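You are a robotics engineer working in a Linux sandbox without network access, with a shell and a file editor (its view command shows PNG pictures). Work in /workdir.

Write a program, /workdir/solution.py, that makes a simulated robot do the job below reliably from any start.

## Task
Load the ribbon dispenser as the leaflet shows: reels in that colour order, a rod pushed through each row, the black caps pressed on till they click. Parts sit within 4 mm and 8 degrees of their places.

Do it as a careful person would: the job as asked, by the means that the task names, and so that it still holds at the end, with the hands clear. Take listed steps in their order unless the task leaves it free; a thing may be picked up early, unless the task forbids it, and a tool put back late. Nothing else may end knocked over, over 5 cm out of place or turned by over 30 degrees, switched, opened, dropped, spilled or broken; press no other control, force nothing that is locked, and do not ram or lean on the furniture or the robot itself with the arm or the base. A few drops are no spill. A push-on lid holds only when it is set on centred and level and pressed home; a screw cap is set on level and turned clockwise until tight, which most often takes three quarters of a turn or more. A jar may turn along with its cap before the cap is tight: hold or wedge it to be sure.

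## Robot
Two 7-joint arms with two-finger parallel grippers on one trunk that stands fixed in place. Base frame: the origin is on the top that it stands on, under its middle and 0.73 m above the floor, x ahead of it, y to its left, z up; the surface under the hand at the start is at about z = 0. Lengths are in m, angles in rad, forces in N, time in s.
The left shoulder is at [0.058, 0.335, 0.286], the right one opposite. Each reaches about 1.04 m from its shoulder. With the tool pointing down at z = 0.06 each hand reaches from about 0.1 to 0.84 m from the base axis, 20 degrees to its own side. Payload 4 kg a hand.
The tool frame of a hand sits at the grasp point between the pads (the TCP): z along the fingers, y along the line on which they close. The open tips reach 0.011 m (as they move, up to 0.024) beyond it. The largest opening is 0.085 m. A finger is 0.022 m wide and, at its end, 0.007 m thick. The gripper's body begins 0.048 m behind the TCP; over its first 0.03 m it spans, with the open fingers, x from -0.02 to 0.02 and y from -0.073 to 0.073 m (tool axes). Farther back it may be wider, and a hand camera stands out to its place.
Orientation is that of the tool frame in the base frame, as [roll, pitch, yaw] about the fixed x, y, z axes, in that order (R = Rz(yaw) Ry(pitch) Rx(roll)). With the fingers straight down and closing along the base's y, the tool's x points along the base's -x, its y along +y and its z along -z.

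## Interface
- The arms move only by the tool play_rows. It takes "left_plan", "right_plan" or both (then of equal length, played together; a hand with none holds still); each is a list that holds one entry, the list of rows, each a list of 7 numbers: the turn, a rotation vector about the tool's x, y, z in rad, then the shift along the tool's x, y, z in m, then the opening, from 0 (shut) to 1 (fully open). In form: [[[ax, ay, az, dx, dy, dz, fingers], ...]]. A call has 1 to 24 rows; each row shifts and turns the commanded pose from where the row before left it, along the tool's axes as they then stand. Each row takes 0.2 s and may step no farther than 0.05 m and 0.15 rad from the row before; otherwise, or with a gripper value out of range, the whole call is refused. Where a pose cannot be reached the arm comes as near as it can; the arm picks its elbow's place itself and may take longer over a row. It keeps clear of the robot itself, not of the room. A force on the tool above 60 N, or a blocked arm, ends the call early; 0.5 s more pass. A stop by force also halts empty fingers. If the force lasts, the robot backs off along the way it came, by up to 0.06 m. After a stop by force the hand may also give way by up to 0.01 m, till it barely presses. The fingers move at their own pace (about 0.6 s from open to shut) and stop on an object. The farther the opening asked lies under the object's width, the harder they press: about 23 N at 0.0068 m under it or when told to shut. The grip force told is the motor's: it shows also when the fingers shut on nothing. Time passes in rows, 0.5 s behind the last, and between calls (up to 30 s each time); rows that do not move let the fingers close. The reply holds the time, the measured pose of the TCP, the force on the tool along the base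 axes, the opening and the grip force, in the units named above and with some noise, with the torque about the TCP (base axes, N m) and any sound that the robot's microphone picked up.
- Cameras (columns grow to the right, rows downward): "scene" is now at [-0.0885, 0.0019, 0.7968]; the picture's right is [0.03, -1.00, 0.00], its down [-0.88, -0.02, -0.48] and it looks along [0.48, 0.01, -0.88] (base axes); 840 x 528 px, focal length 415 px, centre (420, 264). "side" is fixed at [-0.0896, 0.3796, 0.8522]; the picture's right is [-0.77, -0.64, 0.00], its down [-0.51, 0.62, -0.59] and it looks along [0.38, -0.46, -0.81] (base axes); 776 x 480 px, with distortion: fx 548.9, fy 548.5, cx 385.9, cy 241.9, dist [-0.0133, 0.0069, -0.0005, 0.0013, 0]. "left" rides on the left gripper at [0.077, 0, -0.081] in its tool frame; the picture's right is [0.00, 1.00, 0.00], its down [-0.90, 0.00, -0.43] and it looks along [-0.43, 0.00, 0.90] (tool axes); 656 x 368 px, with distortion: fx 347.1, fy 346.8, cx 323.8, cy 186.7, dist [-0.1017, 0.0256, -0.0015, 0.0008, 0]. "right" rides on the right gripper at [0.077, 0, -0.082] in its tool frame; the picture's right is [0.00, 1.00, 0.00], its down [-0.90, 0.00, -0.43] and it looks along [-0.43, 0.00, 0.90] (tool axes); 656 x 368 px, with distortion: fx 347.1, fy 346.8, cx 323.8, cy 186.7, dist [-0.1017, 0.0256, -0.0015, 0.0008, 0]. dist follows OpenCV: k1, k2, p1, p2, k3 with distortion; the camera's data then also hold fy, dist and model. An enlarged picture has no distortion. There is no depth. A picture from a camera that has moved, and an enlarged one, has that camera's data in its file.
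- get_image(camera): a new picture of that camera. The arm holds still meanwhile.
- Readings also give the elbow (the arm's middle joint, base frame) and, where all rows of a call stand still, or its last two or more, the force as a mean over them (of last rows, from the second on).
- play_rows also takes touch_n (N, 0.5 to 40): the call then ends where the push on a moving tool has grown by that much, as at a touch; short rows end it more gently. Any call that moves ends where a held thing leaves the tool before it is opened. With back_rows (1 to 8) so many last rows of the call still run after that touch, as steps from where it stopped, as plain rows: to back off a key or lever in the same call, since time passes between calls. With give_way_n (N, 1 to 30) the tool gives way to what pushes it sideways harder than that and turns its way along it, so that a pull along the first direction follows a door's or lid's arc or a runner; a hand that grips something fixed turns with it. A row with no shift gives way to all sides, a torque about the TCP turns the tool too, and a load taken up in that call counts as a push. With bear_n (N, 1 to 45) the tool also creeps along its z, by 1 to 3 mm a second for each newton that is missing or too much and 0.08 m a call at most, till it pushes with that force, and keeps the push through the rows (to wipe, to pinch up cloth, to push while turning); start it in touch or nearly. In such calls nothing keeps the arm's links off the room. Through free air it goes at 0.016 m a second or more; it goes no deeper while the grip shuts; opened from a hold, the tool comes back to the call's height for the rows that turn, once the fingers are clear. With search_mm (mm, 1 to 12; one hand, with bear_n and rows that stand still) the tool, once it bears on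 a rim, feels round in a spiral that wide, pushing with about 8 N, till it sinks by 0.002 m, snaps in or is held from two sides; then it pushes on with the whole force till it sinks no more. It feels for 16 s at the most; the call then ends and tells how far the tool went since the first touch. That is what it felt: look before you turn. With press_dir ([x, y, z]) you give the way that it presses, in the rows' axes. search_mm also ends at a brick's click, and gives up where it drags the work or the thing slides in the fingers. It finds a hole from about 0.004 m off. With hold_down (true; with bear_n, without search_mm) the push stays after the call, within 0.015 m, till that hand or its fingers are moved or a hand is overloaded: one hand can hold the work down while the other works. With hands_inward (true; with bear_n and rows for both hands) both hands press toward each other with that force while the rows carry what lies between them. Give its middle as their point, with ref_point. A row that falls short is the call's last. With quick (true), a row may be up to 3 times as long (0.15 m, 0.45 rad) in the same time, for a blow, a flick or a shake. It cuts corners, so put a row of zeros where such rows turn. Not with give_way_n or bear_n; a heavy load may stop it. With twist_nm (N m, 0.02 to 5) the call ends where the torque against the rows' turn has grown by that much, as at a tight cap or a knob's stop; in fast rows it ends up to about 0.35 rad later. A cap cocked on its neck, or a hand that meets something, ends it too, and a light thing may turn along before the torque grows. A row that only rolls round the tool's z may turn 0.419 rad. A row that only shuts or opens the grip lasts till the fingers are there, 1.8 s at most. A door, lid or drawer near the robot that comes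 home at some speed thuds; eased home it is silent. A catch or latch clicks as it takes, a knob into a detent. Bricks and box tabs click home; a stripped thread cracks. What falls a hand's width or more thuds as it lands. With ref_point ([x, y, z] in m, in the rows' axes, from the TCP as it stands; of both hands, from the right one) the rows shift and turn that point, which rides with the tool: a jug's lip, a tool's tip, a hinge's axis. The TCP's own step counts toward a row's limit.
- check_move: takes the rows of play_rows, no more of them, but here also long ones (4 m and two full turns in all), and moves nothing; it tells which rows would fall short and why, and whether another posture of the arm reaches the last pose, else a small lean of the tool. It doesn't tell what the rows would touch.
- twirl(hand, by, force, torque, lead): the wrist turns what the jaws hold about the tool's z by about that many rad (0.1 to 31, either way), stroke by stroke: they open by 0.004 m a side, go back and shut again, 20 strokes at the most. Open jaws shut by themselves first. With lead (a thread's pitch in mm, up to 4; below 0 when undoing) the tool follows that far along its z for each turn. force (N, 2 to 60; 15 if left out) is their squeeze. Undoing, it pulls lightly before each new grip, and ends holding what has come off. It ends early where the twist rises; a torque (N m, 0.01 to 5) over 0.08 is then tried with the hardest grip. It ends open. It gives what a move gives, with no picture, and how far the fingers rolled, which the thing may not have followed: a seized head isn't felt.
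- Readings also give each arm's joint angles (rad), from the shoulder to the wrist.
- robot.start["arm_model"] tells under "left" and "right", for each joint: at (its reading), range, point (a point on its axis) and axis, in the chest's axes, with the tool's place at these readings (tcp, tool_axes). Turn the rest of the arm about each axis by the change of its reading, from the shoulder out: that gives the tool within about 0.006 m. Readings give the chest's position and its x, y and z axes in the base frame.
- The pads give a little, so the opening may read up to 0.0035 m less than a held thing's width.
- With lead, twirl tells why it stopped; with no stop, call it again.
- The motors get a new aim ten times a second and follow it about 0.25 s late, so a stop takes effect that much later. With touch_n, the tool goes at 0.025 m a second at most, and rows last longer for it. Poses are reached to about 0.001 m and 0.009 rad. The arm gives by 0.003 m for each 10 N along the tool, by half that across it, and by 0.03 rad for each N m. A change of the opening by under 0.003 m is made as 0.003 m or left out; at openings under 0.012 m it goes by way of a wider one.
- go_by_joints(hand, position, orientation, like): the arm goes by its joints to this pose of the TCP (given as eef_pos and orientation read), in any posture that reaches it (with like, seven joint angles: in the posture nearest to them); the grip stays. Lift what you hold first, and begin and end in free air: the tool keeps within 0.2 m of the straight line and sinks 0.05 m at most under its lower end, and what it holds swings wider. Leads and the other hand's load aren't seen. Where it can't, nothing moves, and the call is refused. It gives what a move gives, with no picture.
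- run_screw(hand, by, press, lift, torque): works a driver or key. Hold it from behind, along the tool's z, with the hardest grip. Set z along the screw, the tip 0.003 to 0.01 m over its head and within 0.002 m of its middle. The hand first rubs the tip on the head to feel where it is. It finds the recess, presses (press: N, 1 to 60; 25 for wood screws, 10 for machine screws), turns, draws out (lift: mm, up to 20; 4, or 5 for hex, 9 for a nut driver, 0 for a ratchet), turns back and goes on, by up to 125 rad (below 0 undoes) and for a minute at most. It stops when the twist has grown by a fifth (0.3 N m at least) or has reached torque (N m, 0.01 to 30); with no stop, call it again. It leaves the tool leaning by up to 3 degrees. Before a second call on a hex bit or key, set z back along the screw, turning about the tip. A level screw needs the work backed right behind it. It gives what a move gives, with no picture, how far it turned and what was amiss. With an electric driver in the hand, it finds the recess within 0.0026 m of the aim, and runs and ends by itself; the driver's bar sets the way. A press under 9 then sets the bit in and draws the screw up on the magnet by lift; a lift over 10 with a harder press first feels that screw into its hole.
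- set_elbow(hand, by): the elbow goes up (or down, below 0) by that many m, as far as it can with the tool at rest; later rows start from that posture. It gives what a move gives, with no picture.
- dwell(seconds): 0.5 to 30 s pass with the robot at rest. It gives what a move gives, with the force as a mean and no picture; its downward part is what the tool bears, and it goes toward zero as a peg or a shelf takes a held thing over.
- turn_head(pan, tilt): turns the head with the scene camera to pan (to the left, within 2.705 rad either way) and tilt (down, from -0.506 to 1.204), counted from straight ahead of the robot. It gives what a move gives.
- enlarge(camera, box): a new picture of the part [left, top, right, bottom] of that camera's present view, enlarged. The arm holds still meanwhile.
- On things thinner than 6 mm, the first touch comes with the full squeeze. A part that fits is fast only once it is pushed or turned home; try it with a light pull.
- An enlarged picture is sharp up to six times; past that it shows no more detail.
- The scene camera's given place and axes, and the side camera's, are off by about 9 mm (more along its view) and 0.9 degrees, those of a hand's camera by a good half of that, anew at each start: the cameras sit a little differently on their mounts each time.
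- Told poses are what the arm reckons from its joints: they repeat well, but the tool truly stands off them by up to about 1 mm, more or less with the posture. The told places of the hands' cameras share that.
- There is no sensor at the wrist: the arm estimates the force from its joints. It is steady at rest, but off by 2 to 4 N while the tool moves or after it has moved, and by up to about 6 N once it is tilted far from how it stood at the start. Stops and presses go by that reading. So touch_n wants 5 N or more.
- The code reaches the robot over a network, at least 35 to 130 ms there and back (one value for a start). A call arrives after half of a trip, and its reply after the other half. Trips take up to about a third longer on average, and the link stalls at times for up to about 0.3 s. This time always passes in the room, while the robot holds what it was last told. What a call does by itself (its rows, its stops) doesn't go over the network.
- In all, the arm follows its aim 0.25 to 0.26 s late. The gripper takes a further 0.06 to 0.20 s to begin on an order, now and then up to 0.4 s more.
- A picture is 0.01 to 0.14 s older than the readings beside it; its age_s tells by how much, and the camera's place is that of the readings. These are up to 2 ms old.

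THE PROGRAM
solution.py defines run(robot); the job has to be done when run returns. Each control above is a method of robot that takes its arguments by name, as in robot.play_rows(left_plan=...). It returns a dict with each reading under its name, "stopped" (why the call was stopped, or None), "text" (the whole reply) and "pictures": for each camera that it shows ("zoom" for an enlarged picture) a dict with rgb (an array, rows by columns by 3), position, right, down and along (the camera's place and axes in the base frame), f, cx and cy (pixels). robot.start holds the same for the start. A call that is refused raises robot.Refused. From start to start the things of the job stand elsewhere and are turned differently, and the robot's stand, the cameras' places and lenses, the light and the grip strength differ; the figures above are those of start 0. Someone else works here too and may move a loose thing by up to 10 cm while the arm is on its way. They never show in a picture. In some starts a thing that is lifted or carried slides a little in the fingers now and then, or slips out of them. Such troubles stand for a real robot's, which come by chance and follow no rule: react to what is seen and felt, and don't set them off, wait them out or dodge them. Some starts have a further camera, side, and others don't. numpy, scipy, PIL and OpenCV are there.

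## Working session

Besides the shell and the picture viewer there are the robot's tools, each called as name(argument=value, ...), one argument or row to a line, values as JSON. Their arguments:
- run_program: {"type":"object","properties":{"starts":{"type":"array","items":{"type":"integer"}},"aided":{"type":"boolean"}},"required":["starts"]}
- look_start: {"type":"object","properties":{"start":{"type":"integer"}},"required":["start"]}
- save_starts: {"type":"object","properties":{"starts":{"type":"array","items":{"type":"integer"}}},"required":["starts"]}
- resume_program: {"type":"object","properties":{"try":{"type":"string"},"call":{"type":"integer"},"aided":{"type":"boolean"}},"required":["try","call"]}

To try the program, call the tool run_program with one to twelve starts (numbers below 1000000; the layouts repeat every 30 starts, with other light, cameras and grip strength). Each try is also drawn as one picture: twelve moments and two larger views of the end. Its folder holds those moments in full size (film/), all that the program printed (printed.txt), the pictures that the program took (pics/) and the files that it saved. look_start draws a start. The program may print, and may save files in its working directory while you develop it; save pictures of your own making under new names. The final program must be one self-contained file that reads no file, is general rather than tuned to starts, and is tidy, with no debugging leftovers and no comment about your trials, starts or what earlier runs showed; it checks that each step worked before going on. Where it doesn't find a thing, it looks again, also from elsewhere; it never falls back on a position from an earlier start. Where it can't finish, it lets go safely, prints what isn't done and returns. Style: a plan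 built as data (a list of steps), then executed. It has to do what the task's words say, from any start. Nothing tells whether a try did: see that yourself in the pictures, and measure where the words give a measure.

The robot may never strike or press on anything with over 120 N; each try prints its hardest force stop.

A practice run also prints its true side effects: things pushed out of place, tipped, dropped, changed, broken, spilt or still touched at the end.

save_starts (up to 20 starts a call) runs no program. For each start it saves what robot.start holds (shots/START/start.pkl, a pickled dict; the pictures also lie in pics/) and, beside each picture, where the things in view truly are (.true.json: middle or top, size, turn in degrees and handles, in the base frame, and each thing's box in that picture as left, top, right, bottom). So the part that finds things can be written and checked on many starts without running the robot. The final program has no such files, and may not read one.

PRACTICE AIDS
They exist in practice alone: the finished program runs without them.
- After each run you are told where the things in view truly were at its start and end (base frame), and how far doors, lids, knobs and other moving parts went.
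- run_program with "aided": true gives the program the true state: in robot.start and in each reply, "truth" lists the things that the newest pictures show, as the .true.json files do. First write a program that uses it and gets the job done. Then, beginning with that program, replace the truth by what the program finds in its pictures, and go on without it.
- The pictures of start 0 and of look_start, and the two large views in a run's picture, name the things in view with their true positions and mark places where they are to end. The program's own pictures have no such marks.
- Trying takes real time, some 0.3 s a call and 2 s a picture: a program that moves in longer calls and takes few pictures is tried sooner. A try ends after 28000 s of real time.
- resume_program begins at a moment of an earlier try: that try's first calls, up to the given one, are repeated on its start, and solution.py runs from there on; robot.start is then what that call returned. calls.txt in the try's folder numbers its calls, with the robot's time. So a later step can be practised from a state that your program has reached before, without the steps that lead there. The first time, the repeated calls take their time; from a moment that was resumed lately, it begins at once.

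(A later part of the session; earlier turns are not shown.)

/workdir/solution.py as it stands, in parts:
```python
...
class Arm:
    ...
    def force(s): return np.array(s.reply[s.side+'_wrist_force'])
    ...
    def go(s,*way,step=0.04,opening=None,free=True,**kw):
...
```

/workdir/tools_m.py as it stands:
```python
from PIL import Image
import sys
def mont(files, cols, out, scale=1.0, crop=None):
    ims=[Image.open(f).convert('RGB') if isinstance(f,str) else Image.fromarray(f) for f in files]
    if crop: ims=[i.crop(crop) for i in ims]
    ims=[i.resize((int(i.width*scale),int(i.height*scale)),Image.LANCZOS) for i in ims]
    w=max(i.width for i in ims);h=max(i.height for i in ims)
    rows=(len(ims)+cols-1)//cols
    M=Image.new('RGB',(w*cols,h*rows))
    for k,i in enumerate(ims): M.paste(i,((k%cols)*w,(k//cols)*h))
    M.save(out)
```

```bash
cd /workdir; ls; ls runs; cat solution.py; echo ------; cat runs/008_start6/solution.py
```

```text
cal0.npy
fit0.py
lib0.py
pics
runs
shots
solution.py
src
start0
t1.py
t2.py
tools_m.py
v
003_start0
004_start0
005_start0
006_start0
007_start0
008_start6
import numpy as np, pickle
from scipy.spatial.transform import Rotation
X,Y,Z=np.eye(3); VERB=0
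def turn(v): return Rotation.from_rotvec(v).as_matrix()
def rotvec(R): return Rotation.from_matrix(R).as_rotvec()
def unit(v): return v/np.linalg.norm(v)
def frame(x,z=-Z):
    x=unit(np.array(x,float)); z=unit(z-(z@x)*x); return np.column_stack([x,np.cross(z,x),z])
def reach(w):
    return 0.024-0.057*(1-np.sqrt(1-(w/0.114-0.103)**2))
class Arm:
    def __init__(s,robot,side):
        s.robot=robot; s.side=side; s.reply=robot.start
        m=robot.start.get('arm_model',{}).get(side) or dict(point=[[.06,.33 if side=='left' else -.33,0],[0,0,0],0,0,0,[0,0,.3095]],tcp=[0,0,0]); print('arm_model' in robot.start)
        s.shoulder=np.array([*m['point'][0][:2],m['point'][1][2]])+robot.start['chest position']
        s.hand=np.linalg.norm(np.subtract(m['tcp'],m['point'][5]))
        s.p,s.R=s.pose(); s.opening=s.width()
    def pose(s):
        return np.array(s.reply[s.side+'_eef_pos']),Rotation.from_euler('xyz',s.reply[s.side+'_orientation']).as_matrix()
    def width(s): return s.reply[s.side+'_width']
    def force(s): return np.array(s.reply[s.side+'_wrist_force'])
    def span(s,p,R): return np.linalg.norm(p-s.hand*R[:,2]-s.shoulder)
    def lean(s,p,R,axis=Y,least=0.258):
        axis=axis*np.sign(np.cross(axis,-R[:,2])@(p-s.shoulder+[.1,0,0]))
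        for a in np.arange(0,0.9,0.01):
            Q=turn(axis*a)@R
            if s.span(p,Q)>=least: break
        return Q
    def rows(s,way,step,opening):
        out=[];p,R=s.p,s.R;g=float(np.clip(opening/0.085,0,1))
        for p1,R1 in way:
            p0,R0=p,R; rv=rotvec(R0.T@R1)
            n=max(1,int(np.ceil(max(np.linalg.norm(p1-p0)/step,np.linalg.norm(rv)/0.13)-1e-6)))
            for i in range(1,n+1):
                q=p0+(p1-p0)*i/n; Q=R0@turn(rv*i/n)
                if i<n: Q=s.lean(q,Q,least=0.252)
                d=rotvec(R.T@Q); k=int(np.linalg.norm(d)/0.145)+1
                for j in range(k):
                    out.append([*map(float,d/k),*map(float,R.T@(q-p)/k),g]); R=R@turn(d/k)
                p=q
        return out
    def go(s,*way,step=0.04,opening=None,free=True,**kw):
        if opening is not None: s.opening=opening
        way=[(np.array(p,float),R) for p,R in way]
        rows=s.rows(way,step,s.opening)
        sounds=''
        for i in range(0,len(rows),24):
            s.reply=s.robot.play_rows(**{s.side+'_plan':[rows[i:i+24]]},**kw)
            ex=[l for l in s.reply['text'].split('\n') if not l.startswith(('left','right','chest','head','time')) and 'as much as was asked' not in l]
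            if ex: print('   TEXT',ex)
            if s.reply['stopped']: break
        p,R=s.pose(); tp,tR=way[-1]
        if VERB or (s.reply['stopped'] and 'touch_n' not in kw) or (not s.reply['stopped'] and np.linalg.norm(p-tp)>0.008): print(s.side[0],np.round(tp,4),'e',np.round((p-tp)*1000,1),np.round(rotvec(R@tR.T),3),'F',s.force(),'w',s.width(),s.reply[s.side+'_grip_force'],'t',s.reply['time'],(s.reply['stopped'] or '')[:14], 'q7',s.reply[s.side+'_joint angles'][6],'el',np.round(s.reply[s.side+'_elbow'],2))
        if s.reply['stopped'] or np.linalg.norm(p-tp)>0.008: s.p,s.R=p,R; return False
        s.p,s.R=tp,tR
        if free: s.p=tp+0.5*(p-tp); s.R=turn(0.3*rotvec(R@tR.T))@tR
        return True
    def grip(s,opening): return s.go((s.p,s.R),opening=opening,free=False)
def run(robot):
    L=Arm(robot,'left'); Rt=Arm(robot,'right'); L.opening=0; Rt.opening=0
    def show(r):
        ex=[l for l in r['text'].split('\n') if not l.startswith(('left','right','chest','head','time'))]
        print(r['left_eef_pos'],r['left_wrist_force'],r['right_eef_pos'],r['right_wrist_force'],ex,[k for k in r if not k.startswith(('left','right','chest','head','time','text','stopped','truth','pict'))])
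    def tr():
        t=robot.get_image(camera='scene')['truth']; print([(x['name'][:9],x['centre']) for x in t if x['centre'][0]>.3 and ('rod' in x['name'] or 'cap' in x['name']) or 'disp' in x['name'] or 'board' in x['name']])
    for k in range(8):
        a=[0,0,0,*(L.R.T@(-.002*Y)).tolist(),0]; b=[0,0,0,*(Rt.R.T@(.002*Y)).tolist(),0]; z=[0]*7
        r=robot.play_rows(left_plan=[[a,z,z]],right_plan=[[b,z,z]]); show(r); tr()
        if abs(r['left_wrist_force'][1])>40: break
    robot.enlarge(camera='scene',box=[400,200,560,330])
------
import numpy as np, pickle
from scipy.spatial.transform import Rotation
X,Y,Z=np.eye(3); VERB=0
def turn(v): return Rotation.from_rotvec(v).as_matrix()
def rotvec(R): return Rotation.from_matrix(R).as_rotvec()
def unit(v): return v/np.linalg.norm(v)
def frame(x,z=-Z):
    x=unit(np.array(x,float)); z=unit(z-(z@x)*x); return np.column_stack([x,np.cross(z,x),z])
def reach(w):
    return 0.024-0.057*(1-np.sqrt(1-(w/0.114-0.103)**2))
class Arm:
    def __init__(s,robot,side):
        s.robot=robot; s.side=side; s.reply=robot.start
        m=robot.start['arm_model'][side]
        s.shoulder=np.array([*m['point'][0][:2],m['point'][1][2]])+robot.start['chest position']
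        s.hand=np.linalg.norm(np.subtract(m['tcp'],m['point'][5]))
        s.p,s.R=s.pose(); s.opening=s.width()
    def pose(s):
        return np.array(s.reply[s.side+'_eef_pos']),Rotation.from_euler('xyz',s.reply[s.side+'_orientation']).as_matrix()
    def width(s): return s.reply[s.side+'_width']
    def force(s): return np.array(s.reply[s.side+'_wrist_force'])
    def span(s,p,R): return np.linalg.norm(p-s.hand*R[:,2]-s.shoulder)
    def lean(s,p,R,axis=Y,least=0.258):
        axis=axis*np.sign(np.cross(axis,-R[:,2])@(p-s.shoulder+[.1,0,0]))
        for a in np.arange(0,0.9,0.01):
            Q=turn(axis*a)@R
            if s.span(p,Q)>=least: break
        return Q
    def rows(s,way,step,opening):
        out=[];p,R=s.p,s.R;g=float(np.clip(opening/0.085,0,1))
        for p1,R1 in way:
            p0,R0=p,R; rv=rotvec(R0.T@R1)
            n=max(1,int(np.ceil(max(np.linalg.norm(p1-p0)/step,np.linalg.norm(rv)/0.13)-1e-6)))
            for i in range(1,n+1):
                q=p0+(p1-p0)*i/n; Q=R0@turn(rv*i/n)
                if i<n: Q=s.lean(q,Q,least=0.252)
                d=rotvec(R.T@Q); k=int(np.linalg.norm(d)/0.145)+1
                for j in range(k):
                    out.append([*map(float,d/k),*map(float,R.T@(q-p)/k),g]); R=R@turn(d/k)
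                p=q
        return out
    def go(s,*way,step=0.04,opening=None,free=True,**kw):
        if opening is not None: s.opening=opening
        way=[(np.array(p,float),R) for p,R in way]
        rows=s.rows(way,step,s.opening)
        sounds=''
        for i in range(0,len(rows),24):
            s.reply=s.robot.play_rows(**{s.side+'_plan':[rows[i:i+24]]},**kw)
            ex=[l for l in s.reply['text'].split('\n') if not l.startswith(('left','right','chest','head','time')) and 'as much as was asked' not in l]
            if ex: print('   TEXT',ex)
            if s.reply['stopped']: break
        p,R=s.pose(); tp,tR=way[-1]
        if VERB or (s.reply['stopped'] and 'touch_n' not in kw) or (not s.reply['stopped'] and np.linalg.norm(p-tp)>0.008): print(s.side[0],np.round(tp,4),'e',np.round((p-tp)*1000,1),np.round(rotvec(R@tR.T),3),'F',s.force(),'w',s.width(),s.reply[s.side+'_grip_force'],'t',s.reply['time'],(s.reply['stopped'] or '')[:14], 'q7',s.reply[s.side+'_joint angles'][6],'el',np.round(s.reply[s.side+'_elbow'],2))
        if s.reply['stopped'] or np.linalg.norm(p-tp)>0.008: s.p,s.R=p,R; return False
        s.p,s.R=tp,tR
        if free: s.p=tp+0.5*(p-tp); s.R=turn(0.3*rotvec(R@tR.T))@tR
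        return True
    def grip(s,opening): return s.go((s.p,s.R),opening=opening,free=False)
def run(robot):
    global VERB
    L=Arm(robot,'left'); Rt=Arm(robot,'right')
    known={}; cur=['']
    def truth(r,tag):
        for t in r['truth']:
            k=t['name']
            if 'rod' in k or 'cap' in k:
                c=[n for n in known if n.startswith(k)]
                d=[np.linalg.norm(np.subtract(known[n]['centre'],t['centre'])) for n in c]
                k=k+str(len(c)) if len(c)<2 and (not c or min(d)>.005) else (cur[0] if cur[0] in c and min(d)>.004 else c[int(np.argmin(d))])
            if k in known and np.linalg.norm(np.subtract(known[k]['centre'],t['centre']))>0.0025 and (k!=cur[0] or tag=='over' or VERB): print('   MOVED',tag,k,known[k]['centre'],t['centre'],t['yaw'],t['tilt'],'t',L.reply['time'],Rt.reply['time'])
            known[k]=t
    def look(cam,tag): truth(robot.get_image(camera=cam),tag)
    truth(robot.start,'start')
    C=lambda n: np.array(known[n]['centre'])
    def inhand(a,n,exp):
        p,R=a.pose(); d=R.T@(C(n)-p)-exp
        if np.linalg.norm(d)>.0025 or abs(known[n]['tilt']-90)>2: print('   SLID',n,np.round(d*1000,1),known[n]['tilt'],a.width())
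    D=C('ribbon dispenser')*[1,1,0]
    A=frame(-Y);B=frame(Y)
    Rt.go(([.36,-.40,.25],frame([-1,1,0])))
    order=['yellow','orange','red','pink','purple','blue','teal','green']
    for i,n in enumerate(order):
        n+=' ribbon reel'; cur[0]=n
        c=C(n); p=c+.075*Z; L.go((p,L.lean(p,A)),opening=.066)
        look('left','over'); c=C(n)
        R=L.lean(c+.013*Z,A); g=c-.013*R[:,2]
        L.go((g+.05*Z,R),(g,R),step=.02); L.grip(0); L.go((g+.055*Z,R),step=.02)
        t=D+[.04 if i<4 else -.04,(i%4-1.5)*.0318,.042]
        L.go((t+.061*Z,L.lean(t+.013*Z,A))); look('left','carried')
        if L.width()<.04: look('scene','lost'); print('LOST',n,known[n]); continue
        inhand(L,n,[0,0,.013])
        t[1]+=L.pose()[0][1]-C(n)[1]; t[2]+=L.pose()[0][2]-C(n)[2]-.013
        R=L.R
        for dy in [0,1,-1,2,-2,.5,-.5,1.5,-1.5]:
            q=t+dy*.001*Y-.013*R[:,2]
            L.go((q+.02*Z,R),step=.01)
            L.go((q-.002*Z,R),step=.004,touch_n=6,free=False)
            if L.pose()[0][2]<q[2]+.003: break
        if dy: print('dy',n,dy)
        L.grip(.058); L.go((L.p+.055*Z,R),step=.02)
    L.go(([.36,D[1]+.25,.15],A))
    look('scene','reels')
    def behind(h,gap):
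        R=turn(.35*X)@B; e=h-(.024+gap)*Y-.003*Z
        R=Rt.lean(e-.024*R[:,2]-.011*R[:,0],R); return e-.024*R[:,2]-.011*R[:,0],R
    for i in range(2):
        n='wooden rod%d'%i; cur[0]=n; c=C(n)
        ax=np.array([0,np.cos(.052),np.sin(.052)]); g=c-.0085*ax
        p=g+.09*Z; Rt.go((p,Rt.lean(p,B)),opening=.02); look('right','over'); look('scene','over'); c=C(n); g=c-.0085*ax
        R=Rt.lean(g+.018*Z,frame(ax),ax); q=g-.019*R[:,2]
        Rt.go((q-.04*R[:,2],R),step=.03); Rt.go((q,R),step=.01,touch_n=8); Rt.grip(0); Rt.go((q+.04*Z,R),step=.02)
        h=D+[.04 if i==0 else -.04,-.073,.042]
        g=h-(.1+.012)*Y; R=Rt.lean(g+.019*Z,B); q=g-.019*R[:,2]
        Rt.go((q+.02*Z,R),(q,R)); look('right','carried'); look('scene','carried'); inhand(Rt,n,[.0085,0,.019])
        if Rt.width()<.004: print('LOST',n,known[n]); continue
        if not Rt.go((q+(.012+.1-.014)*Y,R),step=.005,touch_n=8,free=False): print('rod stuck',Rt.p-q)
        Rt.grip(.02); look('right','part'); Rt.go((Rt.p+.045*Z,R))
        q,R=behind(h,.183-.086-.024+.01); Rt.go((q+.04*Z,R),opening=0); Rt.go((q,R))
        q,R=behind(h,-.005); Rt.go((q,R),step=.005,touch_n=8,free=False); look('scene','home'); print(n,np.round(C(n)-h,3),np.round(Rt.p-q,4))
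        Rt.go((Rt.p-.01*Y,R),(Rt.p-.01*Y+.05*Z,R))
    for i in range(2):
        n='black end cap%d'%i; cur[0]=n; c=C(n); VERB=0
        p=c+.07*Z; L.go((p,L.lean(p,A)),opening=.034); look('left','over'); c=C(n)
        R=L.lean(c+.02*Z,A); g=c-.020*R[:,2]+.005*Y
        L.go((g+.03*Z,R)); L.go((g,R),step=.01,touch_n=8); L.grip(0); L.go((g+.06*Z,R),step=.02)
        h=D+[.04 if i==0 else -.04,.073,.0415]
        g=h+(.013+.009+.005+.006)*Y; R=L.lean(g+.02*Z,A); q=g-.020*R[:,2]
        L.go((q+.04*Z,R),(q,R)); look('left','carried'); inhand(L,n,[.005,0,.02])
        if L.width()<.01: look('scene','lost');print('LOST',n,known[n]); continue
        VERB=1
        b,Q=behind(h-.146*Y,.006); Rt.go((b+.05*Z,Q),(b,Q)); Rt.go((b+.012*Y,Q),step=.002,touch_n=7,free=False); look('scene','backed')
        L.go((q-.022*Y,R),step=.002,touch_n=8,free=False); look('left','touch')
        for k in range(5):
            L.go((L.p-.001*Y,R),free=False); Rt.go((Rt.p+.001*Y,Q),free=False)
            if abs(L.force()[1])>35: break
        look('left','pressed'); look('scene','pressed')
        Rt.go((Rt.p-.012*Y,Q)); L.grip(.034); L.go((L.p+.01*Y,R),(L.p+.01*Y+.06*Z,R)); Rt.go((Rt.p+.06*Z,Q)); look('scene','done')
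```

```bash
cd /workdir; ls src; cat src/fit0.py 2>/dev/null || cat fit0.py; echo -----; cat src/t1.py 2>/dev/null || cat t1.py; tail -30 runs/008_start6/calls.txt
```

```text
m0.py
import numpy as np, cv2, json, glob
from scipy.spatial.transform import Rotation as Rot
from scipy.optimize import least_squares
from scipy.ndimage import map_coordinates, gaussian_filter
from PIL import Image
def load(f):
    d=json.load(open(f+'.json')); d['rgb']=np.array(Image.open(f+'.png').convert('RGB')); return d
class View:
    def __init__(s,d):
        s.rgb=d['rgb']; s.p=np.array(d['position'],float)
        R=np.array([d['right'],d['down'],d['along']],float).T
        u,_,vt=np.linalg.svd(R); s.R=u@vt
        s.fx=d['f']; s.fy=d.get('fy',d['f']); s.cx=d['cx']; s.cy=d['cy']; s.k=np.array(d.get('dist',[0]*5),float)
        s.img=gaussian_filter(s.rgb.astype(float),(0.8,0.8,0))
    def pose(s,e):
        return s.p+s.R@e[:3], s.R@Rot.from_rotvec(e[3:6]).as_matrix()
    def proj(s,P,e):
        p,R=s.pose(e); c=(P-p)@R
        x=c[:,0]/c[:,2]; y=c[:,1]/c[:,2]; r2=x*x+y*y; k=s.k
        g=1+k[0]*r2+k[1]*r2*r2
        xd=x*g+2*k[2]*x*y+k[3]*(r2+2*x*x); yd=y*g+k[2]*(r2+2*y*y)+2*k[3]*x*y
        o=e[6:9] if len(e)>6 else (0,0,0)
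        return np.c_[s.fx*(1+o[2])*xd+s.cx+o[0],s.fy*(1+o[2])*yd+s.cy+o[1]]
def boxes(g):
    B=[]
    for s in(1,-1):
        B.append((-.07,.07,s*g['wi'],s*.073,.012,.06))
        B.append((s*g['r0'],s*g['r1'],-g['wi'],g['wi'],.012,g['rz']))
        B.append((s*g['r2'],s*g['r3'],-g['wi'],g['wi'],.012,g['rz']))
        for k in(-1,0,1): B.append((s*g['d0'],s*g['d1'],k*g['pitch']-g['dw'],k*g['pitch']+g['dw'],.012,g['dz']))
        for k in(-1,1): B.append((s*g['d0'],s*g['d1'],k*(2*g['pitch']-g['dw']),k*g['wi'],.012,g['dz']))
    return np.array([[min(b[0],b[1]),min(b[2],b[3]),min(b[4],b[5]),max(b[0],b[1]),max(b[2],b[3]),max(b[4],b[5])] for b in B])
def edges(g):
    P=[];T=[]
    for j,b in enumerate(boxes(g)):
        for ax in(0,1):
            for side in(0,3):
                L=b[ax+3]-b[ax]
                n=[(14,2),(0,14),(0,14),(5,2),(5,2),(5,2),(5,0),(5,0)][j%8][ax]
                for t in (np.arange(n)+1)/(n+1):
                    p=np.zeros(3);p[ax]=b[ax]+t*L;p[1-ax]=b[1-ax+side];p[2]=b[5]
                    P.append(p);T.append(np.eye(3)[ax])
    for sx in(1,-1):
        for y in(-.073,-g['wi'],g['wi'],.073):
            for a in np.arange(12)*np.pi/6:
                P.append([sx*g['hx']+g['hr']*np.cos(a),y,g['hz']+g['hr']*np.sin(a)]);T.append([-np.sin(a),0,np.cos(a)])
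    return np.array(P),np.array(T)
def visible(P,c,B):
    d=c-P; o=P+d/np.linalg.norm(d,axis=1)[:,None]*0.0008
    with np.errstate(divide='ignore',invalid='ignore'):
        t0=(B[None,:,:3]+1e-4-o[:,None])/d[:,None]; t1=(B[None,:,3:]-1e-4-o[:,None])/d[:,None]
    lo=np.minimum(t0,t1).max(2); hi=np.maximum(t0,t1).min(2)
    return ~((hi>np.maximum(lo,0))&(lo<1)).any(1)
def search(v,uv,n,w):
    ts=np.arange(-w-1,w+1.01,0.5); tg=np.c_[-n[:,1],n[:,0]]
    prof=0
    for o in(-2,-1,0,1,2):
        q=uv[:,None]+ts[None,:,None]*n[:,None]+o*tg[:,None]
        prof=prof+np.stack([map_coordinates(v.img[...,c],[q[...,1],q[...,0]],order=1,mode='nearest') for c in range(3)],-1)/5
    g=np.linalg.norm(prof[:,2:]-prof[:,:-2],axis=2); tt=ts[1:-1]
    i=np.clip(np.argmax(g*np.exp(-.5*(tt/w)**2),1),1,len(tt)-2); r=np.arange(len(uv))
    a,b,c=g[r,i-1],g[r,i],g[r,i+1]
    ok=(b>=a-1e-9)&(b>=c-1e-9)&(b>4)
    return tt[i]+0.5*np.clip(0.5*(a-c)/np.minimum(a-2*b+c,-1e-6),-1,1),ok
-----
from fit0 import *
from tools_m import mont
p='runs/005_start0/pics/'
names=['025_left','026_zoom','029_left','031_left','033_left','034_zoom','037_left','038_zoom','040_left','042_left','057_right','060_right','061_zoom','063_right','064_zoom','066_right']
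V=[View(load(p+n)) for n in names]; H=[0 if int(n[:3])<55 else 1 for n in names]
g=dict(wi=.063,r0=.010,r1=.018,r2=.062,r3=.070,rz=.028,d0=.0185,d1=.0615,pitch=.032,dw=.005,dz=.0335,hx=.040,hz=.043,hr=.007)
keys=list(g)
x=np.r_[np.zeros(18),[.335,-.07,0,0]*2,[g[k] for k in keys]]
x0=x.copy()
def world(x,h):
    g=dict(zip(keys,x[26:])); P,T=edges(g); d=x[18+4*h:22+4*h]; R=Rot.from_rotvec([0,0,d[3]]).as_matrix()
    return P@R.T+d[:3],T@R.T,P,R,d[:3],g
for it,w in enumerate([14,10,8,6,4,3,2,2,2]):
    obs=[]
    for v,h in zip(V,H):
        W,T,P,R,o,g=world(x,h); e=x[9*h:9*h+9]
        uv=v.proj(W,e); t=v.proj(W+T*1e-4,e)-uv; t/=np.linalg.norm(t,axis=1)[:,None]; n=np.c_[-t[:,1],t[:,0]]
        vis=visible(P,(v.pose(e)[0]-o)@R,boxes(g))&(uv[:,0]>5)&(uv[:,0]<650)&(uv[:,1]>5)&(uv[:,1]<363)
        if v.fx<400: vis&=~((uv[:,1]>245)&(abs(uv[:,0]-324)>110))
        d,ok=search(v,uv,n,w*v.fx/347); i=np.where(vis&ok)[0]
        obs.append((i,uv[i]+d[i,None]*n[i],n[i]))
    def res(x):
        r=[];Ws=[world(x,h)[0] for h in(0,1)]
        for v,h,(i,q,n) in zip(V,H,obs): r.append(((v.proj(Ws[h][i],x[9*h:9*h+9])-q)*n).sum(1))
        sg=np.r_[([.005]*3+[.01]*3+([.001,.001,1e-5] if it<5 else [1,1,.01]))*2,[.003,.003,.00001,.01]*2,[.00002 if it<2 else .002]*len(keys)]
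        return np.concatenate(r+[(x-x0)/sg*.3])
    r=res(x); J=np.array([(res(x+1e-6*e)-r)/1e-6 for e in np.eye(len(x))]).T; dx=0*x
    for k in range(8):
        rr=r+J@dx; W=1/(1+(rr/max(.4,w/5))**2); W[-len(x):]=1
        dx=-np.linalg.solve(J.T@(J*W[:,None]),J.T@(W*r))
    x=x+dx; print(w,np.median(abs(res(x))),len(r))
np.set_printoptions(precision=4,suppress=True,linewidth=200)
print(x[:9],x[9:18],x[18:22],x[22:26],sep='\n'); print({k:round(v*1000,2) for k,v in zip(keys,x[26:].tolist())})
out=[]
for v,h,(i,q,n) in zip(V,H,obs):
    uv=v.proj(world(x,h)[0][i],x[9*h:9*h+9]); im=v.rgb.copy(); r=((uv-q)*n).sum(1); print(np.median(abs(r)).round(2),end=' ')
    for a in uv: cv2.circle(im,(int(a[0]*16),int(a[1]*16)),20,(255,0,0),-1,cv2.LINE_AA,4)
    out.append(im)
mont([out[i] for i in(1,2,7,14)],2,'v/a.png',1.3)
np.save('cal0.npy',x)
160 191.3 s play_rows
161 191.4 s get_image
162 192.2 s play_rows
163 194.0 s play_rows
164 195.2 s play_rows
165 196.5 s play_rows
166 197.8 s play_rows
167 197.9 s get_image
168 199.3 s play_rows
169 201.2 s play_rows
170 201.2 s get_image
171 204.3 s play_rows
172 204.3 s get_image
173 205.1 s play_rows
174 205.9 s play_rows
175 206.7 s play_rows
176 207.4 s play_rows
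177 208.2 s play_rows
178 208.9 s play_rows
179 209.7 s play_rows
180 210.4 s play_rows
181 211.2 s play_rows
182 211.9 s play_rows
183 212.0 s get_image
184 212.0 s get_image
185 212.8 s play_rows
186 214.2 s play_rows
187 215.5 s play_rows
188 216.4 s play_rows
189 216.5 s get_image
```

resume_program(
  try="008_start6",
  call=142,
  aided=true,
)

```text
start 6: the program ran to its end; ended at 188 s after 17 calls; force stops 0; side effects: rb rod0 is still touched; rb cap0 is still touched; picture: runs/009_start6/film.png
truly, at the start (base frame, m): green ribbon reel middle [0.242, 0.196, 0.036], turned 0.0 degrees; teal ribbon reel middle [0.337, 0.04, 0.036], turned 0.0 degrees; blue ribbon reel middle [0.242, 0.092, 0.036], turned 0.0 degrees; purple ribbon reel middle [0.337, 0.144, 0.036], turned 0.0 degrees; wooden rod middle [0.203, -0.338, 0.027], turned -157.0 degrees; pink ribbon reel middle [0.242, 0.144, 0.036], turned 0.0 degrees; red ribbon reel middle [0.337, 0.196, 0.036], turned 0.0 degrees; orange ribbon reel middle [0.242, 0.04, 0.036], turned 0.0 degrees; yellow ribbon reel middle [0.337, 0.092, 0.036], turned 0.0 degrees; wooden rod middle [0.161, -0.338, 0.027], turned -157.0 degrees; black end cap middle [0.172, 0.004, 0.022], turned 0.0 degrees; black end cap middle [0.172, 0.059, 0.022], turned 0.0 degrees; ribbon leaflet middle [0.547, -0.096, 0.133], turned -85.0 degrees; ribbon dispenser middle [0.285, -0.12, 0.036], turned -90.0 degrees; ribbon work board middle [0.275, -0.12, 0.013], turned -90.0 degrees
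truly, at the end (base frame, m): green ribbon reel middle [0.244, -0.071, 0.042], turned -180.0 degrees; teal ribbon reel middle [0.245, -0.103, 0.042], turned 0.0 degrees; blue ribbon reel middle [0.246, -0.135, 0.042], turned 0.0 degrees; purple ribbon reel middle [0.246, -0.167, 0.042], turned 0.0 degrees; wooden rod middle [0.325, -0.125, 0.041], turned -180.0 degrees; pink ribbon reel middle [0.326, -0.071, 0.042], turned 0.0 degrees; red ribbon reel middle [0.326, -0.103, 0.042], turned 0.0 degrees; orange ribbon reel middle [0.325, -0.135, 0.042], turned 0.0 degrees; yellow ribbon reel middle [0.326, -0.167, 0.042], turned 0.0 degrees; wooden rod middle [0.245, -0.125, 0.041], turned -180.0 degrees; black end cap middle [0.325, -0.036, 0.041], turned 1.0 degrees; black end cap middle [0.172, 0.059, 0.022], turned 0.0 degrees; ribbon dispenser middle [0.285, -0.119, 0.036], turned -90.0 degrees; ribbon work board middle [0.275, -0.12, 0.013], turned -90.0 degrees; ribbon leaflet middle [0.547, -0.096, 0.133], turned -85.0 degrees
True
True
[0.3247, -0.031, 0.0607] [0.7, 2.9, 0.1] [0.3246, -0.2354, 0.0576] [-0.1, -3.5, -1.4] [] []
[('wooden ro', [0.325, -0.125, 0.041]), ('black end', [0.325, -0.036, 0.041]), ('ribbon di', [0.285, -0.119, 0.036]), ('ribbon wo', [0.275, -0.12, 0.013])]
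[0.3247, -0.0309, 0.0607] [0.2, 6.5, 1.5] [0.3248, -0.235, 0.0577] [-0.7, -7.4, -1.0] [] []
[('wooden ro', [0.325, -0.125, 0.041]), ('black end', [0.325, -0.036, 0.041]), ('ribbon di', [0.285, -0.119, 0.036]), ('ribbon wo', [0.275, -0.12, 0.013])]
[0.3246, -0.0308, 0.0607] [0.6, 9.7, 2.4] [0.3249, -0.2346, 0.0581] [-0.8, -11.4, -1.3] [] []
[('wooden ro', [0.325, -0.125, 0.041]), ('black end', [0.325, -0.035, 0.041]), ('ribbon di', [0.285, -0.119, 0.036]), ('ribbon wo', [0.275, -0.12, 0.013])]
[0.3247, -0.0308, 0.0607] [-0.2, 13.3, 3.6] [0.3252, -0.2343, 0.0584] [-1.3, -14.5, -1.2] [] []
[('wooden ro', [0.325, -0.125, 0.041]), ('black end', [0.325, -0.035, 0.041]), ('ribbon di', [0.285, -0.119, 0.036]), ('ribbon wo', [0.275, -0.12, 0.013])]
[0.3247, -0.031, 0.0607] [-2.0, 16.4, 4.3] [0.3252, -0.2341, 0.0583] [-2.2, -20.4, 0.8] [] []
[('wooden ro', [0.325, -0.125, 0.041]), ('black end', [0.325, -0.035, 0.041]), ('ribbon di', [0.285, -0.119, 0.036]), ('ribbon wo', [0.275, -0.12, 0.013])]
[0.3246, -0.0319, 0.0611] [-1.8, 18.9, 4.6] [0.3252, -0.234, 0.0584] [-1.3, -24.1, 0.5] ['heard: snap'] ['heard']
[('wooden ro', [0.325, -0.125, 0.041]), ('black end', [0.325, -0.036, 0.041]), ('ribbon di', [0.285, -0.119, 0.036]), ('ribbon wo', [0.275, -0.12, 0.013])]
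[0.3247, -0.032, 0.0611] [-3.1, 22.2, 5.8] [0.3252, -0.2339, 0.0585] [-2.4, -29.2, 0.4] [] []
[('wooden ro', [0.325, -0.125, 0.041]), ('black end', [0.325, -0.036, 0.041]), ('ribbon di', [0.285, -0.119, 0.036]), ('ribbon wo', [0.275, -0.12, 0.013])]
[0.3246, -0.0321, 0.0611] [-2.5, 25.1, 7.0] [0.3252, -0.2338, 0.0585] [-2.4, -34.9, 0.2] [] []
[('wooden ro', [0.325, -0.125, 0.041]), ('black end', [0.325, -0.036, 0.041]), ('ribbon di', [0.285, -0.119, 0.036]), ('ribbon wo', [0.275, -0.12, 0.013])]
```

```bash
cd /workdir; python3 - <<'E'
s=open('runs/008_start6/solution.py').read()
s=s.replace("""            if k in known and np.linalg.norm(np.subtract(known[k]['centre'],t['centre']))>0.0025 and (k!=cur[0] or tag=='over' or VERB)""","""            if k in known and np.linalg.norm(np.subtract(known[k]['centre'],t['centre']))>0.0025 and (k!=cur[0] or tag=='over') and not (known[k]['centre'][2]>.06 and abs(t['centre'][2]-.042)<.002)""")
s=s.replace("VERB=1\n","VERB=0\n")
s=s.replace("""        for k in range(5):
            L.go((L.p-.001*Y,R),free=False); Rt.go((Rt.p+.001*Y,Q),free=False)
            if abs(L.force()[1])>35: break
""","""        for k in range(14):
            a=[0,0,0,*(L.R.T@(-.002*Y)).tolist(),0]; b=[0,0,0,*(Rt.R.T@(.002*Y)).tolist(),0]; z=[0]*7
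            r=robot.play_rows(left_plan=[[a,z,z]],right_plan=[[b,z,z]]); L.reply=Rt.reply=r; L.p=L.p-.002*Y; Rt.p=Rt.p+.002*Y
            if r.get('heard') or abs(L.force()[1])>38: break
        print('cap',k,r.get('heard'),L.force()[1],Rt.force()[1])
        for j in range(2):
            a=[0,0,0,*(L.R.T@(.001*(k+1)*Y)).tolist(),0]; b=[0,0,0,*(Rt.R.T@(-.001*(k+1)*Y)).tolist(),0]
            r=robot.play_rows(left_plan=[[a]],right_plan=[[b]]); L.reply=Rt.reply=r; L.p=L.p+.001*(k+1)*Y; Rt.p=Rt.p-.001*(k+1)*Y
""")
s=s.replace("look('left','pressed'); look('scene','pressed')","pass")
s=s.replace("look('left','touch')","pass").replace("look('scene','backed')","pass").replace("look('right','part')","pass")
s=s.replace("if ex: print('   TEXT',ex)","if ex: print('   TEXT',ex,s.reply['time'],s.reply['stopped'])")
s=s.replace("(s.reply['stopped'] or '')[:14]","(s.reply['stopped'] or '')[:200]")
open('solution.py','w').write(s)
E
```

```text
(no output)
```

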